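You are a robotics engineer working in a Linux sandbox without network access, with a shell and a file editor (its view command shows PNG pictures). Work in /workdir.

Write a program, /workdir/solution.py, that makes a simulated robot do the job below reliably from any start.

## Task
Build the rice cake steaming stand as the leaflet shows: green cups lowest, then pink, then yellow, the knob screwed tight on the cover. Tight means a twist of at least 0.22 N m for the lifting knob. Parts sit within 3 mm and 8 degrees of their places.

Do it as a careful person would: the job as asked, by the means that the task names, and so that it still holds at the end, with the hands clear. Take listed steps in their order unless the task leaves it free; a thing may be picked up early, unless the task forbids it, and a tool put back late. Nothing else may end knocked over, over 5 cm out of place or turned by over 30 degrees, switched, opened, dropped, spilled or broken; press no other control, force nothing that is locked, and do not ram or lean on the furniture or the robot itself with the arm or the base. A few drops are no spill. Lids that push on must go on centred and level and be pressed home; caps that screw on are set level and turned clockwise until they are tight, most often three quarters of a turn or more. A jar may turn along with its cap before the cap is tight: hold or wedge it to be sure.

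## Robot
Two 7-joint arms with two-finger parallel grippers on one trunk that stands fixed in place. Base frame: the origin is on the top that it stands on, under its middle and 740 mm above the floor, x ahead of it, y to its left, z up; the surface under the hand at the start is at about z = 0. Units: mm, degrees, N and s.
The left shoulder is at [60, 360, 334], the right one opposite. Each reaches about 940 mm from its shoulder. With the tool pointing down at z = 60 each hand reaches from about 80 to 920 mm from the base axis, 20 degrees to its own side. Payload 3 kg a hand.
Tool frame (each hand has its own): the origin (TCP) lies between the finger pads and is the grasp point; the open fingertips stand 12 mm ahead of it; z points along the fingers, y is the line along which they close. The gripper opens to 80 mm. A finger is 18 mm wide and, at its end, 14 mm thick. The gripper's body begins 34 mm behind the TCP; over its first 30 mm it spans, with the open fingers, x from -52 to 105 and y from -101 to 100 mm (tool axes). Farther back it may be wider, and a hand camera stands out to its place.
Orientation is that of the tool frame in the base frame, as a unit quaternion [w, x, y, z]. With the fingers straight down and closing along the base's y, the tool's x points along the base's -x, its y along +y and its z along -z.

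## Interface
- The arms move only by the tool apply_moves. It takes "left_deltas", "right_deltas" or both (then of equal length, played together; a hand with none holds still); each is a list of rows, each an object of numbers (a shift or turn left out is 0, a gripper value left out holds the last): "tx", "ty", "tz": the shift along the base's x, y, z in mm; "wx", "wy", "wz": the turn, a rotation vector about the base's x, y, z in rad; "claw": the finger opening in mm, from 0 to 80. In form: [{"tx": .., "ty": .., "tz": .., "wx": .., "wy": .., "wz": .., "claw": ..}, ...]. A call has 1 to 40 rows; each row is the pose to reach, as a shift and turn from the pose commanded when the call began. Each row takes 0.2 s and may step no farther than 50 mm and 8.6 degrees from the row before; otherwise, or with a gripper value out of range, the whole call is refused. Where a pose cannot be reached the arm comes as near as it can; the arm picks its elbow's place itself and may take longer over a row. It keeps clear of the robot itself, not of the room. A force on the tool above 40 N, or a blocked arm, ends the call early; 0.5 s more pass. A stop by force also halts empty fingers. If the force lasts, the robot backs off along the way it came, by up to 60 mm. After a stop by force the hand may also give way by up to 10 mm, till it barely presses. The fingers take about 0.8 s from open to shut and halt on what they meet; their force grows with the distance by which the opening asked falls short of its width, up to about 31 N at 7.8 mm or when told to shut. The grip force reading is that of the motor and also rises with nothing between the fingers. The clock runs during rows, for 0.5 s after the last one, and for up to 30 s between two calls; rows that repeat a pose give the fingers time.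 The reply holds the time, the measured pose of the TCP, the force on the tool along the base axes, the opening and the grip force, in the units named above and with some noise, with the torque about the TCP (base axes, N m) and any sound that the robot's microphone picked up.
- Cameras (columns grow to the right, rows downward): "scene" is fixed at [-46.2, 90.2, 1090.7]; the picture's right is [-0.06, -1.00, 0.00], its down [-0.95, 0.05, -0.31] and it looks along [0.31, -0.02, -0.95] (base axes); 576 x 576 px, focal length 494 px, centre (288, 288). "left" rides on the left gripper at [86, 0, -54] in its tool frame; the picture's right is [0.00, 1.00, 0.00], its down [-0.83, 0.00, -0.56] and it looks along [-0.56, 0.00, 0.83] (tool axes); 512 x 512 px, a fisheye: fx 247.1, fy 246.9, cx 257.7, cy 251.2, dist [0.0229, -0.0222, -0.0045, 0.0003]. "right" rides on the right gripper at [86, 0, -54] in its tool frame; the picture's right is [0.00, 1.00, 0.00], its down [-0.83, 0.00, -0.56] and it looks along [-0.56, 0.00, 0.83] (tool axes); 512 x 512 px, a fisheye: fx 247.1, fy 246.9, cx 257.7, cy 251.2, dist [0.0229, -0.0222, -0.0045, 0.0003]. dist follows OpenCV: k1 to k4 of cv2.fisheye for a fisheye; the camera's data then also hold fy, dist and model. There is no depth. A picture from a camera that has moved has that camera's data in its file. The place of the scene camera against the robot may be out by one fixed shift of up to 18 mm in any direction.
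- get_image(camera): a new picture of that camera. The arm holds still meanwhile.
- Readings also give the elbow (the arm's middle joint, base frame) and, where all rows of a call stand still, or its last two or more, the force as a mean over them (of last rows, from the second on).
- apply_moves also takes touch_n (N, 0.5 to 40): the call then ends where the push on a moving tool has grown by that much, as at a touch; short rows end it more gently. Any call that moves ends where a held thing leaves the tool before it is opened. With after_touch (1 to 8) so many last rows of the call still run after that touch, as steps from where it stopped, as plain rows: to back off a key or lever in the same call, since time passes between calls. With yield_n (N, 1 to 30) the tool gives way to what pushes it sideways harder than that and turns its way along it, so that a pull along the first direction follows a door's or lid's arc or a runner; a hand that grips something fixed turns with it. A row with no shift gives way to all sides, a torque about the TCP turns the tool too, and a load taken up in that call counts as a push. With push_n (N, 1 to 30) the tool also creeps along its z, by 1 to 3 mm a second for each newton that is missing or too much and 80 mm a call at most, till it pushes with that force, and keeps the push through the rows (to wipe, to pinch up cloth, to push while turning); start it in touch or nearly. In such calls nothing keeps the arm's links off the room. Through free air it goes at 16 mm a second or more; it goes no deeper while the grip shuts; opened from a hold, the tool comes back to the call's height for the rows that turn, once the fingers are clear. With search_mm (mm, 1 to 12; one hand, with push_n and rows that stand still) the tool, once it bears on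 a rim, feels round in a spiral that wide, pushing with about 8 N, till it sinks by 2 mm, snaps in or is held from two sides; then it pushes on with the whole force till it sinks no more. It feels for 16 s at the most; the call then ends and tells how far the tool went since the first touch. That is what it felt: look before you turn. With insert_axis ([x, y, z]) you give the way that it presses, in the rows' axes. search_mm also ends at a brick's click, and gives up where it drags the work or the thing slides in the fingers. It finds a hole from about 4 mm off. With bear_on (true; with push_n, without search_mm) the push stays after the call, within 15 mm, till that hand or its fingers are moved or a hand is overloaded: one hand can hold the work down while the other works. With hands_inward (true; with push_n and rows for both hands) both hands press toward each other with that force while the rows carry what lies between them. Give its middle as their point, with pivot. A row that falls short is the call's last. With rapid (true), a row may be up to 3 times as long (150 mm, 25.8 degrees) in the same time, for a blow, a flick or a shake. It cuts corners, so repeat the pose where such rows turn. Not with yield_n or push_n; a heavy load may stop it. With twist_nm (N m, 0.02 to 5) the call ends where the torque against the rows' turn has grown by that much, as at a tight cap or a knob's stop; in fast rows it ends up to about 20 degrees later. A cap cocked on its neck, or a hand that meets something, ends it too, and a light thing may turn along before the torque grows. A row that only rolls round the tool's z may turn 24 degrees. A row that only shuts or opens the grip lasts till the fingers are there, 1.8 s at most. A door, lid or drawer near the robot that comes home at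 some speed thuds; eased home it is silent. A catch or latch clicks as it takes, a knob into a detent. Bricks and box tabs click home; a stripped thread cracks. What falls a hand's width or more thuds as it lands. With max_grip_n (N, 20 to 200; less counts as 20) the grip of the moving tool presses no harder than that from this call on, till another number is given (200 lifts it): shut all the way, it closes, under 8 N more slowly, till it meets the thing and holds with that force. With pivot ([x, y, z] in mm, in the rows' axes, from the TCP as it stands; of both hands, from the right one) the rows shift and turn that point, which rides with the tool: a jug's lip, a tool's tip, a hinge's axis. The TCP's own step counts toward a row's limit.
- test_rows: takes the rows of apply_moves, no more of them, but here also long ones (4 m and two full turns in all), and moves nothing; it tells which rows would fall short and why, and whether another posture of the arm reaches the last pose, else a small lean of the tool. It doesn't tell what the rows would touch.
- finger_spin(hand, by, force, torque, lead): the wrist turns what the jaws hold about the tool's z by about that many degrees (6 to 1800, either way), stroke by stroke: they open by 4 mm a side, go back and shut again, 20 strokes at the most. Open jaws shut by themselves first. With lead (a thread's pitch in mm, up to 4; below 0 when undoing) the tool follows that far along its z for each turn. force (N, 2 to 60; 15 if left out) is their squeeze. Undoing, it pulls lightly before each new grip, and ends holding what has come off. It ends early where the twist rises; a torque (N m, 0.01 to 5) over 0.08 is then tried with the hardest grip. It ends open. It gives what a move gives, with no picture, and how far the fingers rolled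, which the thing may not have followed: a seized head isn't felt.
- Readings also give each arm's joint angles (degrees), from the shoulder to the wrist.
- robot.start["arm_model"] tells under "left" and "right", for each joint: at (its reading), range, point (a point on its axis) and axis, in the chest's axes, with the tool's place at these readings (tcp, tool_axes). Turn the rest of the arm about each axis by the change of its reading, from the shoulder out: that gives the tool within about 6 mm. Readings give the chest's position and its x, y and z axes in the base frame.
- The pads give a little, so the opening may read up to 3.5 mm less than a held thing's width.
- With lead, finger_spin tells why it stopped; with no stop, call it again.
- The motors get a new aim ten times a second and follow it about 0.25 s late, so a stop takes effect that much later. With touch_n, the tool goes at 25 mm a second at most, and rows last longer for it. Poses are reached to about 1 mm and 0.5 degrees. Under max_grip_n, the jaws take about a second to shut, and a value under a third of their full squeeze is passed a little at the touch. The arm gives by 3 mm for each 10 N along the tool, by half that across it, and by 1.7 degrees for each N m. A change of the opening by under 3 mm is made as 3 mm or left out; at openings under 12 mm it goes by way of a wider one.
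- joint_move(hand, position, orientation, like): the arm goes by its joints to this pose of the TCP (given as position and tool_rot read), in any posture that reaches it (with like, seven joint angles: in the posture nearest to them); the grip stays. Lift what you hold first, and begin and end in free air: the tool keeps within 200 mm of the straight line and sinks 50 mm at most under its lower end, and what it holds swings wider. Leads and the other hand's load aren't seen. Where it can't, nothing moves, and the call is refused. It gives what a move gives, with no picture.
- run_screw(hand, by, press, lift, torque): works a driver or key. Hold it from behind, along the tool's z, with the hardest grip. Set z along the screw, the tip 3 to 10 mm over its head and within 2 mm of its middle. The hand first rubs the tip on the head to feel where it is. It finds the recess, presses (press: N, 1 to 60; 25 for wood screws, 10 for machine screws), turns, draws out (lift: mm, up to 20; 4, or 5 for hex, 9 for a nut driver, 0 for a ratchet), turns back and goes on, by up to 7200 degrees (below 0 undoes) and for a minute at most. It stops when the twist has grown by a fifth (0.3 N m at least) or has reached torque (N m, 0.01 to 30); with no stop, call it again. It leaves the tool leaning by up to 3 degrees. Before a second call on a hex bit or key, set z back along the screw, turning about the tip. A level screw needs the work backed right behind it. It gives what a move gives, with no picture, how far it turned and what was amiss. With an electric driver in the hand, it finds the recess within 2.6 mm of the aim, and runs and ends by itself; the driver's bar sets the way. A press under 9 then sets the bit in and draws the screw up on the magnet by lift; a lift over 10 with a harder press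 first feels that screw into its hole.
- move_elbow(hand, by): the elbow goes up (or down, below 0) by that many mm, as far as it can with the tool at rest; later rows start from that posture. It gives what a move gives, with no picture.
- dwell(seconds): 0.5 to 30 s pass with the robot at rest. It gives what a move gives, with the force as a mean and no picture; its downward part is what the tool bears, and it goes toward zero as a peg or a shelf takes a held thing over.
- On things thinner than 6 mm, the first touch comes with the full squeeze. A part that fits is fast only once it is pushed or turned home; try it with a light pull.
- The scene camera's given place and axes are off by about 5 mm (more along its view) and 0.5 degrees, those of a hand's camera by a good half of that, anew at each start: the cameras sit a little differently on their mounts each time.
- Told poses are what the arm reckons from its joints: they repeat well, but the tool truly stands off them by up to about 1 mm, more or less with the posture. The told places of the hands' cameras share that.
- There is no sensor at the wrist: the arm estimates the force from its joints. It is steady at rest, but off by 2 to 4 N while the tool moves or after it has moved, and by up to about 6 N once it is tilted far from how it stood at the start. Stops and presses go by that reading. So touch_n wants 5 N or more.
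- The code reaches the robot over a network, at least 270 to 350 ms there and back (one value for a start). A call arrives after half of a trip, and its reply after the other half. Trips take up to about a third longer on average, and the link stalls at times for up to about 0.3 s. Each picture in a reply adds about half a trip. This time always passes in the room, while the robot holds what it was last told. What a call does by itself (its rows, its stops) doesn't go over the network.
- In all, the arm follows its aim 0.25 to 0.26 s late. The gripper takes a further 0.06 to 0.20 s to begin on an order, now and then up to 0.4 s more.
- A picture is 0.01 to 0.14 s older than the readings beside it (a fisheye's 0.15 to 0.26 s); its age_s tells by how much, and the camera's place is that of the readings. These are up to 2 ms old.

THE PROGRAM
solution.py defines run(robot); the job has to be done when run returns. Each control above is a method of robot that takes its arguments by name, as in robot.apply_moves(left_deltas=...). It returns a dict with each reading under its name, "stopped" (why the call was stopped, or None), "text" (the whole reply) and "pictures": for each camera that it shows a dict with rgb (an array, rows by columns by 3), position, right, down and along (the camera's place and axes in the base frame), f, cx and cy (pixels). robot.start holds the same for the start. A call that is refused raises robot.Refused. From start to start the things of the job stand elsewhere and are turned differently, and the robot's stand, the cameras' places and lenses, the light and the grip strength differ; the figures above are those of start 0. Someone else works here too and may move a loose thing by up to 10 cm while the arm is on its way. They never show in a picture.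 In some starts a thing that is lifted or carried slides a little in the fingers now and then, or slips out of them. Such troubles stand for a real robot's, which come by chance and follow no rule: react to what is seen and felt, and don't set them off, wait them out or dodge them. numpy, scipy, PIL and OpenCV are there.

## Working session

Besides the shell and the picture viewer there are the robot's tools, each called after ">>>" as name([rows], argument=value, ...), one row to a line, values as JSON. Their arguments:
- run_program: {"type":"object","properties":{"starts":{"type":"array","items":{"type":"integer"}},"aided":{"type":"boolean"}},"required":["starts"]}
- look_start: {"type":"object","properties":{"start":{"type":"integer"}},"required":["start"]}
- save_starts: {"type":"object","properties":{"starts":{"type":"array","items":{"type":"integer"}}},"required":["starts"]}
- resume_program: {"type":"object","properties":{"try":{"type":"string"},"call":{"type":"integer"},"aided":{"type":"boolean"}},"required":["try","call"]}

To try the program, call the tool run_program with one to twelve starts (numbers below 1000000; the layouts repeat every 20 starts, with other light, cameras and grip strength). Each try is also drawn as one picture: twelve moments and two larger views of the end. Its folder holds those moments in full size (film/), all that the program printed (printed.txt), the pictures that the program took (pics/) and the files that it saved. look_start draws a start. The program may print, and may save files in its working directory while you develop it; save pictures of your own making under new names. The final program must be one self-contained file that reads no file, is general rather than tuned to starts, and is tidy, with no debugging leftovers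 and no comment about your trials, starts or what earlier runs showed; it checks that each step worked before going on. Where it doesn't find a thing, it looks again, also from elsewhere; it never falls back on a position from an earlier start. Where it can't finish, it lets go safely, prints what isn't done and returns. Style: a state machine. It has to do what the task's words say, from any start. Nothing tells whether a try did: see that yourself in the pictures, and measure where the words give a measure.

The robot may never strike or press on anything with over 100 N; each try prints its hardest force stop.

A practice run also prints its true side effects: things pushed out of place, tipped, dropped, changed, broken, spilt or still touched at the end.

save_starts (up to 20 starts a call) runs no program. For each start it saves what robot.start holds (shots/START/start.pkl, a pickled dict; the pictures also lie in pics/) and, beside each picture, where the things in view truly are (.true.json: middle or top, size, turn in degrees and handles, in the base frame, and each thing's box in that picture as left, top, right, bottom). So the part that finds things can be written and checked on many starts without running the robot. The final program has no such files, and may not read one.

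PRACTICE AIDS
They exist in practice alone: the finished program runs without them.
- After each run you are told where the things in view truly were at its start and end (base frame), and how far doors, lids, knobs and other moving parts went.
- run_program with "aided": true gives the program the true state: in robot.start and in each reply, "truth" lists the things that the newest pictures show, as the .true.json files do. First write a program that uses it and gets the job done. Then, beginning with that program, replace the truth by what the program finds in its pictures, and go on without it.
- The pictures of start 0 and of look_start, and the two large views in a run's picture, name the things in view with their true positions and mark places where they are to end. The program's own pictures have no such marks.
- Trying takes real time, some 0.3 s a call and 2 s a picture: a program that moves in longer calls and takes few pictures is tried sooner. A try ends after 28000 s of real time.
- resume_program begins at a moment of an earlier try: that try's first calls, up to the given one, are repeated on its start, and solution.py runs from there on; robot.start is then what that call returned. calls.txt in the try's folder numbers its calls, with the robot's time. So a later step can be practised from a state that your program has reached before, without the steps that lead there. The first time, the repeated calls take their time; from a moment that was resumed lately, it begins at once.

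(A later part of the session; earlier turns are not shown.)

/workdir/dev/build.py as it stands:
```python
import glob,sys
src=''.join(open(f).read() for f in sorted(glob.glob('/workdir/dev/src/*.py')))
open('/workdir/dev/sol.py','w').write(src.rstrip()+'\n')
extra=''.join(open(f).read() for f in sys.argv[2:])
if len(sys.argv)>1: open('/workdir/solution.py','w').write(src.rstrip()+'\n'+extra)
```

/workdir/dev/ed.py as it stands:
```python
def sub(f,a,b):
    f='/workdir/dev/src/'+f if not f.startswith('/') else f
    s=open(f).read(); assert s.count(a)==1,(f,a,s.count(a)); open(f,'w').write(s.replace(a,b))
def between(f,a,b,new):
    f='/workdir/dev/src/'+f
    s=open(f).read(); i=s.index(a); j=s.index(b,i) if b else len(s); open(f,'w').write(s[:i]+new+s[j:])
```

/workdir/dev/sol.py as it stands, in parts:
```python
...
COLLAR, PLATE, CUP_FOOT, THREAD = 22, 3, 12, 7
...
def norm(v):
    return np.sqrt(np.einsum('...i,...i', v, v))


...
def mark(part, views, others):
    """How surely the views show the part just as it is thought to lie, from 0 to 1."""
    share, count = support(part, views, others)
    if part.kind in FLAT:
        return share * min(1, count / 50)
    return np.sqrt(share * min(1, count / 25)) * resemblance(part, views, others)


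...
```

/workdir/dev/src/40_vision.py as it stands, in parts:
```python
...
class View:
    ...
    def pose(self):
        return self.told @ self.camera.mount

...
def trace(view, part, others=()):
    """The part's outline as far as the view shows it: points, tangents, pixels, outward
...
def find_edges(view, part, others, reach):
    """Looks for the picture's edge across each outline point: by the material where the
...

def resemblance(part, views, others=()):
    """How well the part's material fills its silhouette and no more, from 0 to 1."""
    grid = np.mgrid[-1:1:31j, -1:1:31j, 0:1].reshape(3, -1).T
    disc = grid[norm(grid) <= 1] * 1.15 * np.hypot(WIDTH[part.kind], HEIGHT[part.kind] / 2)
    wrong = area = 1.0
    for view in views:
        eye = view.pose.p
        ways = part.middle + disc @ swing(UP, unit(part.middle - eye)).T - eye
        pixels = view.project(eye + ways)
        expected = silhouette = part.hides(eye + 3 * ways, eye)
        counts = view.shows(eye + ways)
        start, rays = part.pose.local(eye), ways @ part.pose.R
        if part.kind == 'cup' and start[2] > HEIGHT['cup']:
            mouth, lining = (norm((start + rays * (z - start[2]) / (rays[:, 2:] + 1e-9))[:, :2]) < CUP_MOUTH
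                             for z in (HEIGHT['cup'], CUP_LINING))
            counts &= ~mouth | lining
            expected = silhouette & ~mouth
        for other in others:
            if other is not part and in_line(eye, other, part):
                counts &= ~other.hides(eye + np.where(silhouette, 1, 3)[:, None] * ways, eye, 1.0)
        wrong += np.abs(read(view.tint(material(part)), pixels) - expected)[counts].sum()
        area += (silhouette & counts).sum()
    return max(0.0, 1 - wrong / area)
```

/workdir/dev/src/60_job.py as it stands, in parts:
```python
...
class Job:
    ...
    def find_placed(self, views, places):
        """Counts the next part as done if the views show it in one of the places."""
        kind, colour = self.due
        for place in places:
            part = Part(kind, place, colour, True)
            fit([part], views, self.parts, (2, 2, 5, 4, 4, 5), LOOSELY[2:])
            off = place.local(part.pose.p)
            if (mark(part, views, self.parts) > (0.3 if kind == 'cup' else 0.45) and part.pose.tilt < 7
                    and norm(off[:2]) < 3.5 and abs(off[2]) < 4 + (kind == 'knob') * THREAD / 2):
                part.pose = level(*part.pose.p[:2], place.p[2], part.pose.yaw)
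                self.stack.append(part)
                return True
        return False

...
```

```bash
cd /workdir/dev; cat > /tmp/e.py <<'E'
from ed import *
sub('40_vision.py',"def resemblance(",'''def sharpness(part, views, others=()):
    """The share of the part's visible outline that lies on an edge in the picture, of any colour."""
    count = sum(len(trace(view, part, others)[0]) for view in views)
    return sum(len(find_edges(view, part, others, 1.0)[0]) for view in views) / max(count, 25)


def resemblance(''')
sub('60_job.py',"""            if (mark(part, views, self.parts) > (0.3 if kind == 'cup' else 0.45) and part.pose.tilt < 7
                    and norm(off[:2]) < 3.5 and abs(off[2]) < 4 + (kind == 'knob') * THREAD / 2):""",
"""            if ((sharpness if kind == 'cup' else mark)(part, views, self.parts) > 0.45 and part.pose.tilt < 7
                    and norm(off[:2]) < 3.5 and abs(off[2]) < 5 + (kind == 'knob') * THREAD / 2):""")
sub('60_job.py','''one of the places."""
        kind, colour = self.due''','''one of the places. The colour
        of a cup is no help there, as the bright plate washes it out."""
        kind, colour = self.due''')
E
PYTHONPATH=. python3 /tmp/e.py; python3 build.py; ./sb 027_start18 "does not sit" 16; ./lg 027_start18 | grep -A70 "does not sit" | grep -E "mark|setback" | cut -c1-100; ./sb 027_start18 "missed" 8; ./sb 027_start16 "missed" 8; ./lg 027_start13 | grep -B4 -A3 "40 N\|above 40\|exceed" | cut -c1-260
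```

```text
522 979s joint l [57,18,-11,106,-3,64,-16] -> [483.6,-68.8,254.9] [55,17,-9,106,-4,63,-16] g 32.3 F [0.6,1.1,-2.5]
523 982s joint l [90,-4,-37,138,-3,45,-5] -> [350.0,-28.6,234.0] [92,-4,-39,138,-3,45,-5] g 32.3 F [0.5,-2.2,0.4]
524 look left
    load knob [-0.1,-0.2,19.2] t179.8 y1.7 rod base [305.6,49.6,14.0] t0.0 y1.0 top cover [305.8,49.9,167.6] t0.1 y0.1
--- screw @524 step 17
525 984s apply l {tx: -44.36,ty: 78.37,tz: -1.26,wz: 0.02} -> [306.1,49.5,233.0] [85,-21,-35,154,-17,45,5] g 32.3 F [0.4,-1.0,-0.3]
526 986s apply l {wz: 1.1} -> [306.1,49.8,232.7] [74,-19,-23,154,-11,44,64] g 32.3 F [0.7,1.7,0.7]
527 987s apply l {tx: -0.68,ty: -0.07,tz: -5.96} -> [305.9,49.7,226.6] [74,-18,-23,154,-11,43,64] g 32.3 F [0.6,0.1,1.8]
528 988s apply l {tx: -0.48,ty: 0.03,tz: -6.86,wz: -0.01} -> [304.2,48.9,220.2] [74,-18,-23,154,-10,42,64] g 32.3 F [1.6,0.8,1.9]
529 991s apply l {tx: 1.22,ty: 0.83,tz: -8.46} -> [304.9,49.7,215.7] [74,-17,-23,155,-10,41,63] g 32.3 F [-0.5,0.2,2.3] STOP9
530 1000s apply l {wz: -4.19} -> [304.9,49.7,215.7] [104,-25,-55,154,-30,46,-163] g 32.3 F [-2.7,1.7,4.3]
--- release @530 step 17
531 1001s apply l {claw: 48.0} -> [305.1,50.0,215.5] [104,-25,-55,154,-30,46,-163] g 48.3 F [-0.4,-0.2,0.6]
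532 1002s apply l {tx: -0.2,ty: -0.3,tz: 25.2} -> [305.5,49.2,240.4] [102,-29,-52,152,-30,51,-162] g 48.3 F [0.5,0.5,0.0]
533 look left
    mark[find_placed] 0.19 knob [305.7,49.6,192.9] t1.5 y31.0
!!! setback the part does not sit in its place

!!! setback the part does not sit in its place
    mark[find_placed] 0.00 knob [305.0,49.7,194.9] t0.4 y1.0
    mark[approach] 0.77 knob [278.9,64.3,189.0] t93.9 y20.1
    mark[find_placed] 0.00 knob [305.9,50.1,194.4] t0.3 y1.0
!!! setback no knob is in sight
147 264s apply l {claw: 44.0} -> [495.2,389.6,109.8] [-10,7,6,150,-2,23,18] g 44.0 F [0.5,0.8,1.2]
148 265s joint l [-12,6,9,151,-3,23,11] -> [488.2,380.2,109.8] [-10,6,7,151,-2,23,10] g 44.0 F [2.0,1.9,0.7]
149 look left
    mark[approach] 0.28 tier [488.2,379.8,14.0] t0.0 y-8.2
    tier [488.2,379.8,14.0] t0.0 y-8.2
--- grasp @149 step 6
150 269s apply l {tx: -0.03,ty: -0.37,tz: -59.78} -> [488.3,379.5,49.9] [-8,17,5,150,-6,14,14] g 44.0 F [1.1,0.9,4.2]
151 270s apply l {claw: 0.0} -> [488.3,379.5,50.0] [-8,17,5,150,-6,14,14] g 0.0 F [1.0,1.0,4.2]
!!! setback the fingers missed the tier

204 361s apply r {claw: 56.0} -> [422.8,-528.6,359.3] [0,-30,-23,142,-12,66,10] g 55.5 F [3.7,-3.0,-3.0]
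205 364s joint r [38,22,0,139,-13,-3,11] -> [484.6,3.0,101.7] [38,22,0,138,-13,-2,11] g 55.5 F [1.2,-1.3,-1.5]
206 look right
    mark[approach] 0.88 pink cup [483.1,1.8,14.0] t0.0 y0.0
    pink cup [483.1,1.8,14.0] t0.0 y0.0
--- grasp @206 step 7
207 368s apply r {tx: -1.49,ty: -1.21,tz: -60.24} -> [483.2,0.9,40.8] [41,32,-3,136,-12,-10,11] g 55.5 F [-0.6,-2.1,0.1]
208 371s apply r {claw: 0.0} -> [482.8,1.1,41.1] [42,32,-3,136,-12,-10,12] g 0.0 F [0.4,-0.4,-1.5]
!!! setback the fingers missed the pink cup

421 763s apply l {'wz': 1.4} -> [307.1,49.4,233.6] [27,-19,25,153,12,45,62] g 31.9 F [-0.2,0.2,0.3] T 0.07
422 764s apply l {'tx': 1.54,'ty': -1.01,'tz': -5.41} -> [308.9,48.1,228.1] [27,-18,26,153,12,44,63] g 31.9 F [0.1,0.2,3.0] T 0.12
423 765s apply l {'tx': -0.26,'ty': 0.29,'tz': -6.91} -> [308.7,49.0,221.7] [26,-17,26,154,12,43,63] g 31.9 F [1.4,-0.8,2.0] T -0.05
424 768s apply l {'tx': -0.06,'ty': -0.61,'tz': -8.51} -> [308.8,48.4,218.4] [26,-17,26,154,12,42,63] g 31.9 F [0.6,-0.9,2.3] T 0.03 stopped in row 8 (left hand): the force on the tool changed by as much as was
425 770s apply l {'wz': -4.19} -> [307.3,48.1,217.6] [32,-16,20,154,8,42,25] g 32.1 F [0.2,-2.2,-2.6] T 0.19 stops so far: 1,the hardest at 40 N stopped in row 9 (left hand): the force on the tool passed its li
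--- release @425 step 17
426 772s apply l {'claw': 48.0} -> [307.4,48.2,218.4] [32,-16,20,154,8,43,25] g 48.2 F [-1.7,0.8,-1.4] T 0.04 stops so far: 1,the hardest at 40 N
427 772s apply l {'tx': -0.1,'ty': -0.1,'tz': 24.2,'wz': -0.01} -> [307.3,48.3,242.2] [32,-19,20,152,9,47,23] g 48.2 F [-0.4,-0.4,-1.4] T 0.06 stops so far: 1,the hardest at 40 N
428 look left
    mark[find_placed] 0.82 knob [306.1,48.8,196.3] t0.5 y-29.4
    knob [306.1,48.8,193.5] t0.0 y-29.4
--- choose @428 step 18
--- straddle @428 step 18
429 775s joint l [31,-3,16,138,1,45,17] -> [388.0,4.8,234.3] [29,-3,18,138,2,45,17] g 48.2 F [-0.7,1.2,0.8] T 0.27 stops so far: 1,the hardest at 40 N
430 776s apply l {'claw': 48.0} -> [387.5,4.9,234.5] [29,-3,18,138,2,45,17] g 48.2 F [-0.6,1.1,0.8] T 0.27 stops so far: 1,the hardest at 40 N
431 look left
432 778s apply l {'tx': -80.25,'ty': 44.62,'tz': 8.79} -> [306.8,49.2,243.1] [35,-20,17,153,8,46,17] g 48.2 F [1.4,0.0,-0.5] T 0.23 stops so far: 1,the hardest at 40 N
--- tighten @432 step 18
433 779s apply l {'wz': 0.9} -> [307.0,49.2,243.6] [27,-20,25,153,12,47,65] g 48.2 F [0.7,-0.2,-0.2] T 0.1 stops so far: 1,the hardest at 40 N
434 781s apply l {'tx': 0.25,'ty': 0.32,'tz': -29.31} -> [306.9,50.5,214.5] [26,-17,26,155,11,41,65] g 48.2 F [-0.3,-0.8,0.1] T 0.22 stops so far: 1,the hardest at 40 N
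435 783s apply l {'claw': 0.0} -> [307.4,49.5,214.4] [26,-17,26,155,11,41,65] g 32.1 F [1.7,-3.2,-0.4] T 0.17 stops so far: 1,the hardest at 40 N
436 788s apply l {'wx': 0.02,'wy': -0.01,'wz': -3.94} -> [306.0,48.8,214.1] [56,-16,-4,155,-2,40,-151] g 32.1 F [-6.3,0.6,8.7] T 0.17 stops so far: 1,the hardest at 40 N
437 790s apply l {'wz': -0.24} -> [305.9,49.3,213.9] [58,-16,-6,155,-2,40,-164] g 32.1 F [-5.2,2.5,9.4] T 0.04 stops so far: 1,the hardest at 40 N
438 793s apply l {'claw': 48.0} -> [304.1,49.9,213.5] [58,-16,-6,156,-3,39,-164] g 48.2 F [2.8,-0.5,-0.2] T 0.1 stops so far: 1,the hardest at 40 N
--- tighten @438 step 18
439 796s apply l {'wx': -0.03,'wy': 0.04,'wz': 4.05} -> [307.2,49.9,210.1] [25,-17,28,156,12,39,57] g 48.2 F [-0.1,-1.3,-1.7] T 0.01 stops so far: 1,the hardest at 40 N
440 797s apply l {'tx': 0.05,'ty': -0.38,'tz': 4.19,'wx': 0.01,'wy': 0.01} -> [307.5,49.9,213.6] [25,-17,28,154,12,41,57] g 48.2 F [0.0,-2.1,-2.4] T 0.02 stops so far: 1,the hardest at 40 N
441 798s apply l {'claw': 0.0} -> [307.6,48.8,213.8] [25,-17,28,154,11,41,57] g 32.1 F [3.0,-4.5,-2.7] T 0.01 stops so far: 1,the hardest at 40 N
442 805s apply l {'wy': 0.02,'wz': -3.94} -> [306.2,48.9,213.6] [54,-15,-2,155,-1,40,-159] g 32.1 F [-8.0,3.5,12.2] T 0.16 stops so far: 1,the hardest at 40 N
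443 807s apply l {'wz': -0.24} -> [306.6,50.4,213.4] [55,-15,-4,155,-2,40,-173] g 32.1 F [-5.4,1.7,9.3] T -0.04 stops so far: 1,the hardest at 40 N
444 809s apply l {'claw': 48.0} -> [306.4,50.9,213.2] [55,-15,-4,155,-2,40,-173] g 48.2 F [0.2,-3.0,-0.8] T -0.02 stops so far: 1,the hardest at 40 N
--- tighten @444 step 18
445 812s apply l {'wx': -0.02,'wz': 4.2} -> [307.2,49.5,209.7] [23,-17,30,155,13,39,57] g 48.2 F [0.9,0.8,0.7] T 0.06 stops so far: 1,the hardest at 40 N
446 814s apply l {'tx': 0.05,'ty': 0.02,'tz': 4.59,'wx': 0.01,'wy': 0.01} -> [307.0,49.6,214.3] [23,-17,30,155,13,41,57] g 48.2 F [-0.5,-0.3,-1.2] T 0.03 stops so far: 1,the hardest at 40 N
447 816s apply l {'claw': 0.0} -> [306.9,49.6,214.2] [23,-17,30,154,12,42,58] g 31.9 F [-0.6,-0.1,-1.2] T 0.07 stops so far: 1,the hardest at 40 N
448 821s apply l {'wy': 0.02,'wz': -3.94} -> [307.5,49.6,213.6] [52,-15,-1,155,-1,40,-159] g 31.9 F [2.1,2.0,8.4] T 0.05 stops so far: 1,the hardest at 40 N
449 823s apply l {'wz': -0.24} -> [307.5,49.3,213.6] [54,-15,-3,155,-2,40,-172] g 31.9 F [1.9,3.6,8.2] T 0.11 stops so far: 1,the hardest at 40 N
450 826s apply l {'claw': 48.0} -> [307.5,49.5,213.5] [54,-15,-3,155,-2,40,-172] g 48.0 F [0.6,-0.5,-0.4] T 0.01 stops so far: 1,the hardest at 40 N
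--- tighten @450 step 18
451 828s apply l {'wx': -0.02,'wz': 4.19} -> [307.0,49.6,209.7] [22,-17,31,155,13,40,58] g 48.0 F [2.0,-2.3,-0.5] T 0.08 stops so far: 1,the hardest at 40 N
452 830s apply l {'tx': 0.25,'ty': -0.08,'tz': 4.59,'wy': 0.01} -> [306.8,49.7,213.9] [22,-17,31,155,14,41,56] g 48.0 F [1.2,-1.4,-0.4] T 0.08 stops so far: 1,the hardest at 40 N
453 832s apply l {'claw': 0.0} -> [307.2,49.6,214.8] [22,-18,30,155,14,41,56] g 32.1 F [1.2,-1.4,-0.2] T -0.01 stops so far: 1,the hardest at 40 N
454 839s apply l {'wy': -0.02,'wz': -3.94} -> [307.9,49.6,214.0] [53,-15,-1,155,-1,40,-159] g 32.1 F [0.9,2.3,7.8] T 0.06 stops so far: 1,the hardest at 40 N
455 841s apply l {'wz': -0.24} -> [307.8,49.5,213.9] [54,-15,-3,155,-1,40,-172] g 32.1 F [1.4,4.6,10.5] T 0.17 stops so far: 1,the hardest at 40 N
456 842s apply l {'claw': 48.0} -> [307.8,49.5,213.9] [54,-15,-3,155,-1,40,-172] g 48.2 F [1.8,-0.2,-1.3] T 0.14 stops so far: 1,the hardest at 40 N
--- tighten @456 step 18
457 846s apply l {'wx': -0.02,'wy': 0.03,'wz': 4.19} -> [307.2,49.6,209.5] [21,-17,32,155,13,40,58] g 48.2 F [-0.7,0.0,-1.3] T 0.08 stops so far: 1,the hardest at 40 N
458 847s apply l {'tx': 0.05,'ty': -0.08,'tz': 4.79,'wy': 0.01} -> [307.3,49.9,213.9] [21,-17,31,154,14,42,57] g 48.2 F [-0.3,0.0,-2.0] T 0.13 stops so far: 1,the hardest at 40 N
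459 848s apply l {'claw': 0.0} -> [307.4,49.6,213.9] [21,-17,32,154,14,42,57] g 32.1 F [-0.2,-0.9,-1.6] T 0.12 stops so far: 1,the hardest at 40 N
460 854s apply l {'wx': -0.01,'wy': 0.01,'wz': -3.94} -> [307.6,49.3,213.3] [51,-15,0,155,0,40,-159] g 32.1 F [2.4,3.0,7.1] T 0.12 stops so far: 1,the hardest at 40 N
461 856s apply l {'wz': -0.24} -> [307.6,49.5,213.3] [53,-15,-2,155,-1,40,-172] g 32.1 F [1.3,5.3,7.9] T 0.04 stops so far: 1,the hardest at 40 N
462 858s apply l {'claw': 48.0} -> [307.6,49.6,213.2] [53,-15,-2,155,-1,40,-172] g 48.2 F [-0.3,0.5,-1.5] T 0.02 stops so far: 1,the hardest at 40 N
--- tighten @462 step 18
463 860s apply l {'wx': -0.01,'wy': 0.01,'wz': 4.19} -> [307.2,49.8,209.4] [20,-17,33,155,14,40,57] g 48.2 F [1.4,-1.6,-1.3] T 0.08 stops so far: 1,the hardest at 40 N
464 862s apply l {'tx': 0.05,'ty': -0.28,'tz': 4.89,'wy': 0.01} -> [307.1,49.1,214.2] [21,-18,32,154,14,41,57] g 48.2 F [1.2,-0.7,-2.5] T 0.1 stops so far: 1,the hardest at 40 N
465 863s apply l {'claw': 0.0} -> [307.1,49.5,213.8] [21,-18,32,154,14,41,56] g 32.1 F [1.2,-1.2,-2.7] T 0.1 stops so far: 1,the hardest at 40 N
466 868s apply l {'wx': -0.01,'wy': -0.02,'wz': -3.94} -> [307.7,49.4,213.0] [51,-15,0,155,0,40,-159] g 31.9 F [-0.6,2.7,11.0] T 0.07 stops so far: 1,the hardest at 40 N
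467 870s apply l {'wz': -0.24} -> [307.6,49.3,213.0] [53,-15,-2,155,0,40,-172] g 31.9 F [2.1,3.9,8.0] T 0.02 stops so far: 1,the hardest at 40 N
468 872s apply l {'claw': 48.0} -> [307.6,49.3,212.9] [53,-15,-2,155,0,40,-172] g 48.0 F [1.1,-0.2,-1.1] T -0.01 stops so far: 1,the hardest at 40 N
--- tighten @468 step 18
469 875s apply l {'wx': 0.01,'wy': 0.02,'wz': 4.19} -> [306.6,49.5,208.0] [21,-17,32,155,14,40,58] g 48.0 F [1.0,0.8,-0.9] T 0.22 stops so far: 1,the hardest at 40 N
470 876s apply l {'tx': 0.65,'ty': 0.02,'tz': 6.29} -> [307.5,49.4,214.9] [21,-18,32,154,14,42,57] g 48.0 F [0.5,-1.3,-1.3] T 0.05 stops so far: 1,the hardest at 40 N
471 878s apply l {'claw': 0.0} -> [307.3,49.3,215.0] [21,-18,32,154,14,42,57] g 32.1 F [0.8,-1.1,-1.2] T 0.05 stops so far: 1,the hardest at 40 N
472 884s apply l {'wx': -0.01,'wy': 0.01,'wz': -3.94} -> [307.8,49.3,214.2] [51,-15,0,154,0,41,-159] g 32.1 F [-0.8,4.4,8.8] T 0.09 stops so far: 1,the hardest at 40 N
473 886s apply l {'wz': -0.24} -> [307.8,49.3,214.2] [53,-15,-1,154,0,41,-172] g 32.1 F [-3.8,3.3,8.5] T 0.03 stops so far: 1,the hardest at 40 N
474 888s apply l {'claw': 48.0} -> [307.7,49.3,214.1] [53,-15,-1,154,0,41,-172] g 48.2 F [-1.5,0.2,-1.5] T 0.01 stops so far: 1,the hardest at 40 N
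--- tighten @474 step 18
475 891s apply l {'wx': 0.02,'wy': -0.01,'wz': 4.19} -> [307.3,49.7,210.6] [21,-17,32,155,14,41,57] g 48.2 F [0.1,1.7,-1.3] T 0.03 stops so far: 1,the hardest at 40 N
476 892s apply l {'tx': -0.05,'ty': -0.18,'tz': 3.69} -> [307.1,48.9,213.6] [21,-17,32,154,13,41,58] g 48.2 F [0.7,0.5,-1.4] T -0.06 stops so far: 1,the hardest at 40 N
477 893s apply l {'claw': 0.0} -> [307.1,49.3,213.4] [21,-17,32,154,13,41,58] g 32.3 F [0.1,2.2,-0.7] T -0.03 stops so far: 1,the hardest at 40 N
478 900s apply l {'wx': 0.01,'wy': 0.02,'wz': -3.94} -> [308.0,49.3,212.9] [47,-15,5,155,1,40,-126] g 32.3 F [1.5,0.6,-0.4] T -0.02 stops so far: 1,the hardest at 40 N stopped in row 19 (left hand): the torque 
479 902s apply l {'wz': -0.24} -> [308.0,49.3,212.8] [49,-15,3,155,1,39,-139] g 32.3 F [-2.5,4.5,11.2] T 0.17 stops so far: 1,the hardest at 40 N
480 905s apply l {'claw': 48.0} -> [308.0,49.3,212.8] [49,-15,3,155,0,39,-139] g 48.4 F [0.9,-0.8,-0.9] T 0.14 stops so far: 1,the hardest at 40 N
--- tighten @480 step 18
481 908s apply l {'wx': -0.04,'wz': 3.61} -> [308.2,49.5,208.3] [20,-17,33,155,14,39,59] g 48.4 F [0.6,-0.3,-0.2] T 0.14 stops so far: 1,the hardest at 40 N
482 909s apply l {'tx': -0.95,'ty': 0.02,'tz': 5.99,'wx': 0.01,'wy': 0.02} -> [306.3,49.3,214.3] [21,-18,32,154,14,42,58] g 48.4 F [-0.2,-1.0,-2.2] T -0.11 stops so far: 1,the hardest at 40 N
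483 910s apply l {'claw': 0.0} -> [306.5,49.0,214.2] [21,-18,32,154,14,42,58] g 32.1 F [0.0,-1.1,-2.1] T -0.08 stops so far: 1,the hardest at 40 N
484 912s apply l {'wx': -0.01,'wy': 0.01,'wz': -3.94} -> [306.5,49.6,214.2] [25,-17,27,155,12,41,28] g 32.1 F [0.4,0.9,-1.7] T 0.11 stops so far: 1,the hardest at 40 N stopped in row 4 (left hand): the torque g
485 914s apply l {'wz': -0.24} -> [306.6,49.8,214.1] [27,-17,25,155,11,41,15] g 32.1 F [-1.3,4.7,9.3] T 0.05 stops so far: 1,the hardest at 40 N
486 916s apply l {'claw': 48.0} -> [306.6,49.8,214.1] [27,-17,25,155,11,41,15] g 48.2 F [1.5,0.2,-1.7] T 0.06 stops so far: 1,the hardest at 40 N
--- tighten @486 step 18
487 918s apply l {'wz': 0.92} -> [307.0,49.7,209.9] [20,-17,34,155,14,41,66] g 48.2 F [-1.0,-2.6,-1.3] T 0.12 stops so far: 1,the hardest at 40 N
488 919s apply l {'tx': 0.25,'ty': -0.18,'tz': 4.39} -> [306.9,48.7,215.0] [20,-18,33,154,15,42,65] g 48.2 F [-0.3,-1.2,-2.0] T -0.02 stops so far: 1,the hardest at 40 N
489 921s apply l {'claw': 0.0} -> [307.0,48.9,214.9] [20,-18,33,154,15,42,65] g 32.1 F [-0.4,-1.5,-1.6] T -0.02 stops so far: 1,the hardest at 40 N
490 927s apply l {'wx': -0.02,'wz': -3.94} -> [308.3,49.7,214.2] [41,-15,11,154,5,41,-83] g 32.1 F [0.5,-1.7,0.4] T 0.11 stops so far: 1,the hardest at 40 N stopped in row 15 (left hand): the torque grew by the
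491 929s apply l {'wz': -0.24} -> [308.5,49.5,214.1] [43,-15,9,154,4,41,-96] g 32.1 F [-2.1,2.9,8.6] T 0.08 stops so far: 1,the hardest at 40 N
492 931s apply l {'claw': 48.0} -> [308.5,49.6,214.1] [43,-15,9,154,4,41,-96] g 48.2 F [-0.3,0.3,0.8] T 0.06 stops so far: 1,the hardest at 40 N
--- tighten @492 step 18
493 934s apply l {'wx': 0.02,'wz': 2.87} -> [308.4,49.8,210.8] [20,-17,33,154,14,41,61] g 48.2 F [0.7,-0.3,-0.9] T 0.2 stops so far: 1,the hardest at 40 N
494 935s apply l {'tx': -1.15,'ty': -0.28,'tz': 3.49,'wy': -0.01} -> [306.5,49.5,213.8] [20,-18,33,154,14,41,61] g 48.2 F [0.8,-0.1,-1.4] T 0.04 stops so far: 1,the hardest at 40 N
495 936s apply l {'claw': 0.0} -> [306.5,48.7,213.7] [20,-18,33,154,14,41,61] g 32.1 F [1.7,-2.5,-1.4] T 0.04 stops so far: 1,the hardest at 40 N
496 939s apply l {'wx': 0.01,'wy': 0.01,'wz': -3.94} -> [307.1,49.6,213.6] [29,-16,24,155,10,41,6] g 32.1 F [2.6,2.0,0.8] T -0.09 stops so far: 1,the hardest at 40 N stopped in row 6 (left hand): the torque gre
497 941s apply l {'wz': -0.24} -> [307.3,49.7,213.5] [31,-16,22,155,9,41,-6] g 32.1 F [-0.8,1.5,8.9] T 0.17 stops so far: 1,the hardest at 40 N
498 943s apply l {'claw': 48.0} -> [307.3,49.8,213.4] [31,-16,22,155,9,41,-7] g 48.2 F [1.5,-1.7,-1.6] T -0.06 stops so far: 1,the hardest at 40 N
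--- tighten @498 step 18
499 945s apply l {'wz': 1.3} -> [307.0,50.0,209.9] [20,-17,33,155,14,41,64] g 48.2 F [-0.3,-0.4,-0.4] T 0.11 stops so far: 1,the hardest at 40 N
500 946s apply l {'tx': 0.25,'ty': -0.48,'tz': 4.39} -> [307.0,48.9,214.2] [20,-18,33,154,14,42,64] g 48.2 F [-1.1,0.0,-1.2] T 0.16 stops so far: 1,the hardest at 40 N
501 948s apply l {'claw': 0.0} -> [307.1,48.7,214.1] [20,-17,33,154,14,42,64] g 32.1 F [-1.4,0.5,-0.9] T 0.14 stops so far: 1,the hardest at 40 N
502 949s apply l {'wx': -0.02,'wz': -3.94} -> [307.0,49.0,214.0] [22,-17,32,154,14,42,56] g 32.1 F [-1.7,2.6,-0.3] T -0.19 stops so far: 1,the hardest at 40 N stopped in row 2 (left hand): the torque grew by th
503 951s apply l {'wz': -0.24} -> [307.2,49.3,214.0] [23,-17,30,154,12,41,44] g 32.1 F [-4.8,2.3,10.1] T 0.5 stops so far: 1,the hardest at 40 N
504 953s apply l {'claw': 48.0} -> [307.2,49.3,213.9] [23,-17,30,154,13,41,44] g 48.2 F [-0.6,-1.0,-0.5] T 0.0 stops so far: 1,the hardest at 40 N
--- review @504 step 18
505 954s apply l {'tz': 50.0} -> [306.9,48.7,260.4] [24,-23,28,152,14,50,42] g 48.2 F [0.6,0.8,-1.0] T 0.18 stops so far: 1,the hardest at 40 N
506 955s apply l {'tx': 0.3,'ty': 0.6,'tz': 3.5,'wz': 0.01} -> [307.7,49.1,263.2] [24,-23,28,151,14,51,43] g 48.2 F [1.0,1.0,-1.6] T 0.08 stops so far: 1,the hardest at 40 N
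507 958s joint l [50,-28,14,160,-33,43,96] -> [274.2,45.1,267.8] [48,-29,16,160,-32,42,95] g 48.2 F [2.8,-0.7,-2.3] T 0.21 stops so far: 1,the hardest at 40 N
508 look left
    mark[review] 0.68 knob [307.4,49.9,191.5] t0.3 y-0.1
--- finish @508 step 18
509 961s joint l [-10,-45,-50,140,-34,75,29] -> [196.3,735.8,358.5] [-12,-43,-49,140,-32,74,28] g 48.2 F [-0.1,-0.1,-0.4] T 0.1 stops so far: 1,the hardest at 40 N
```

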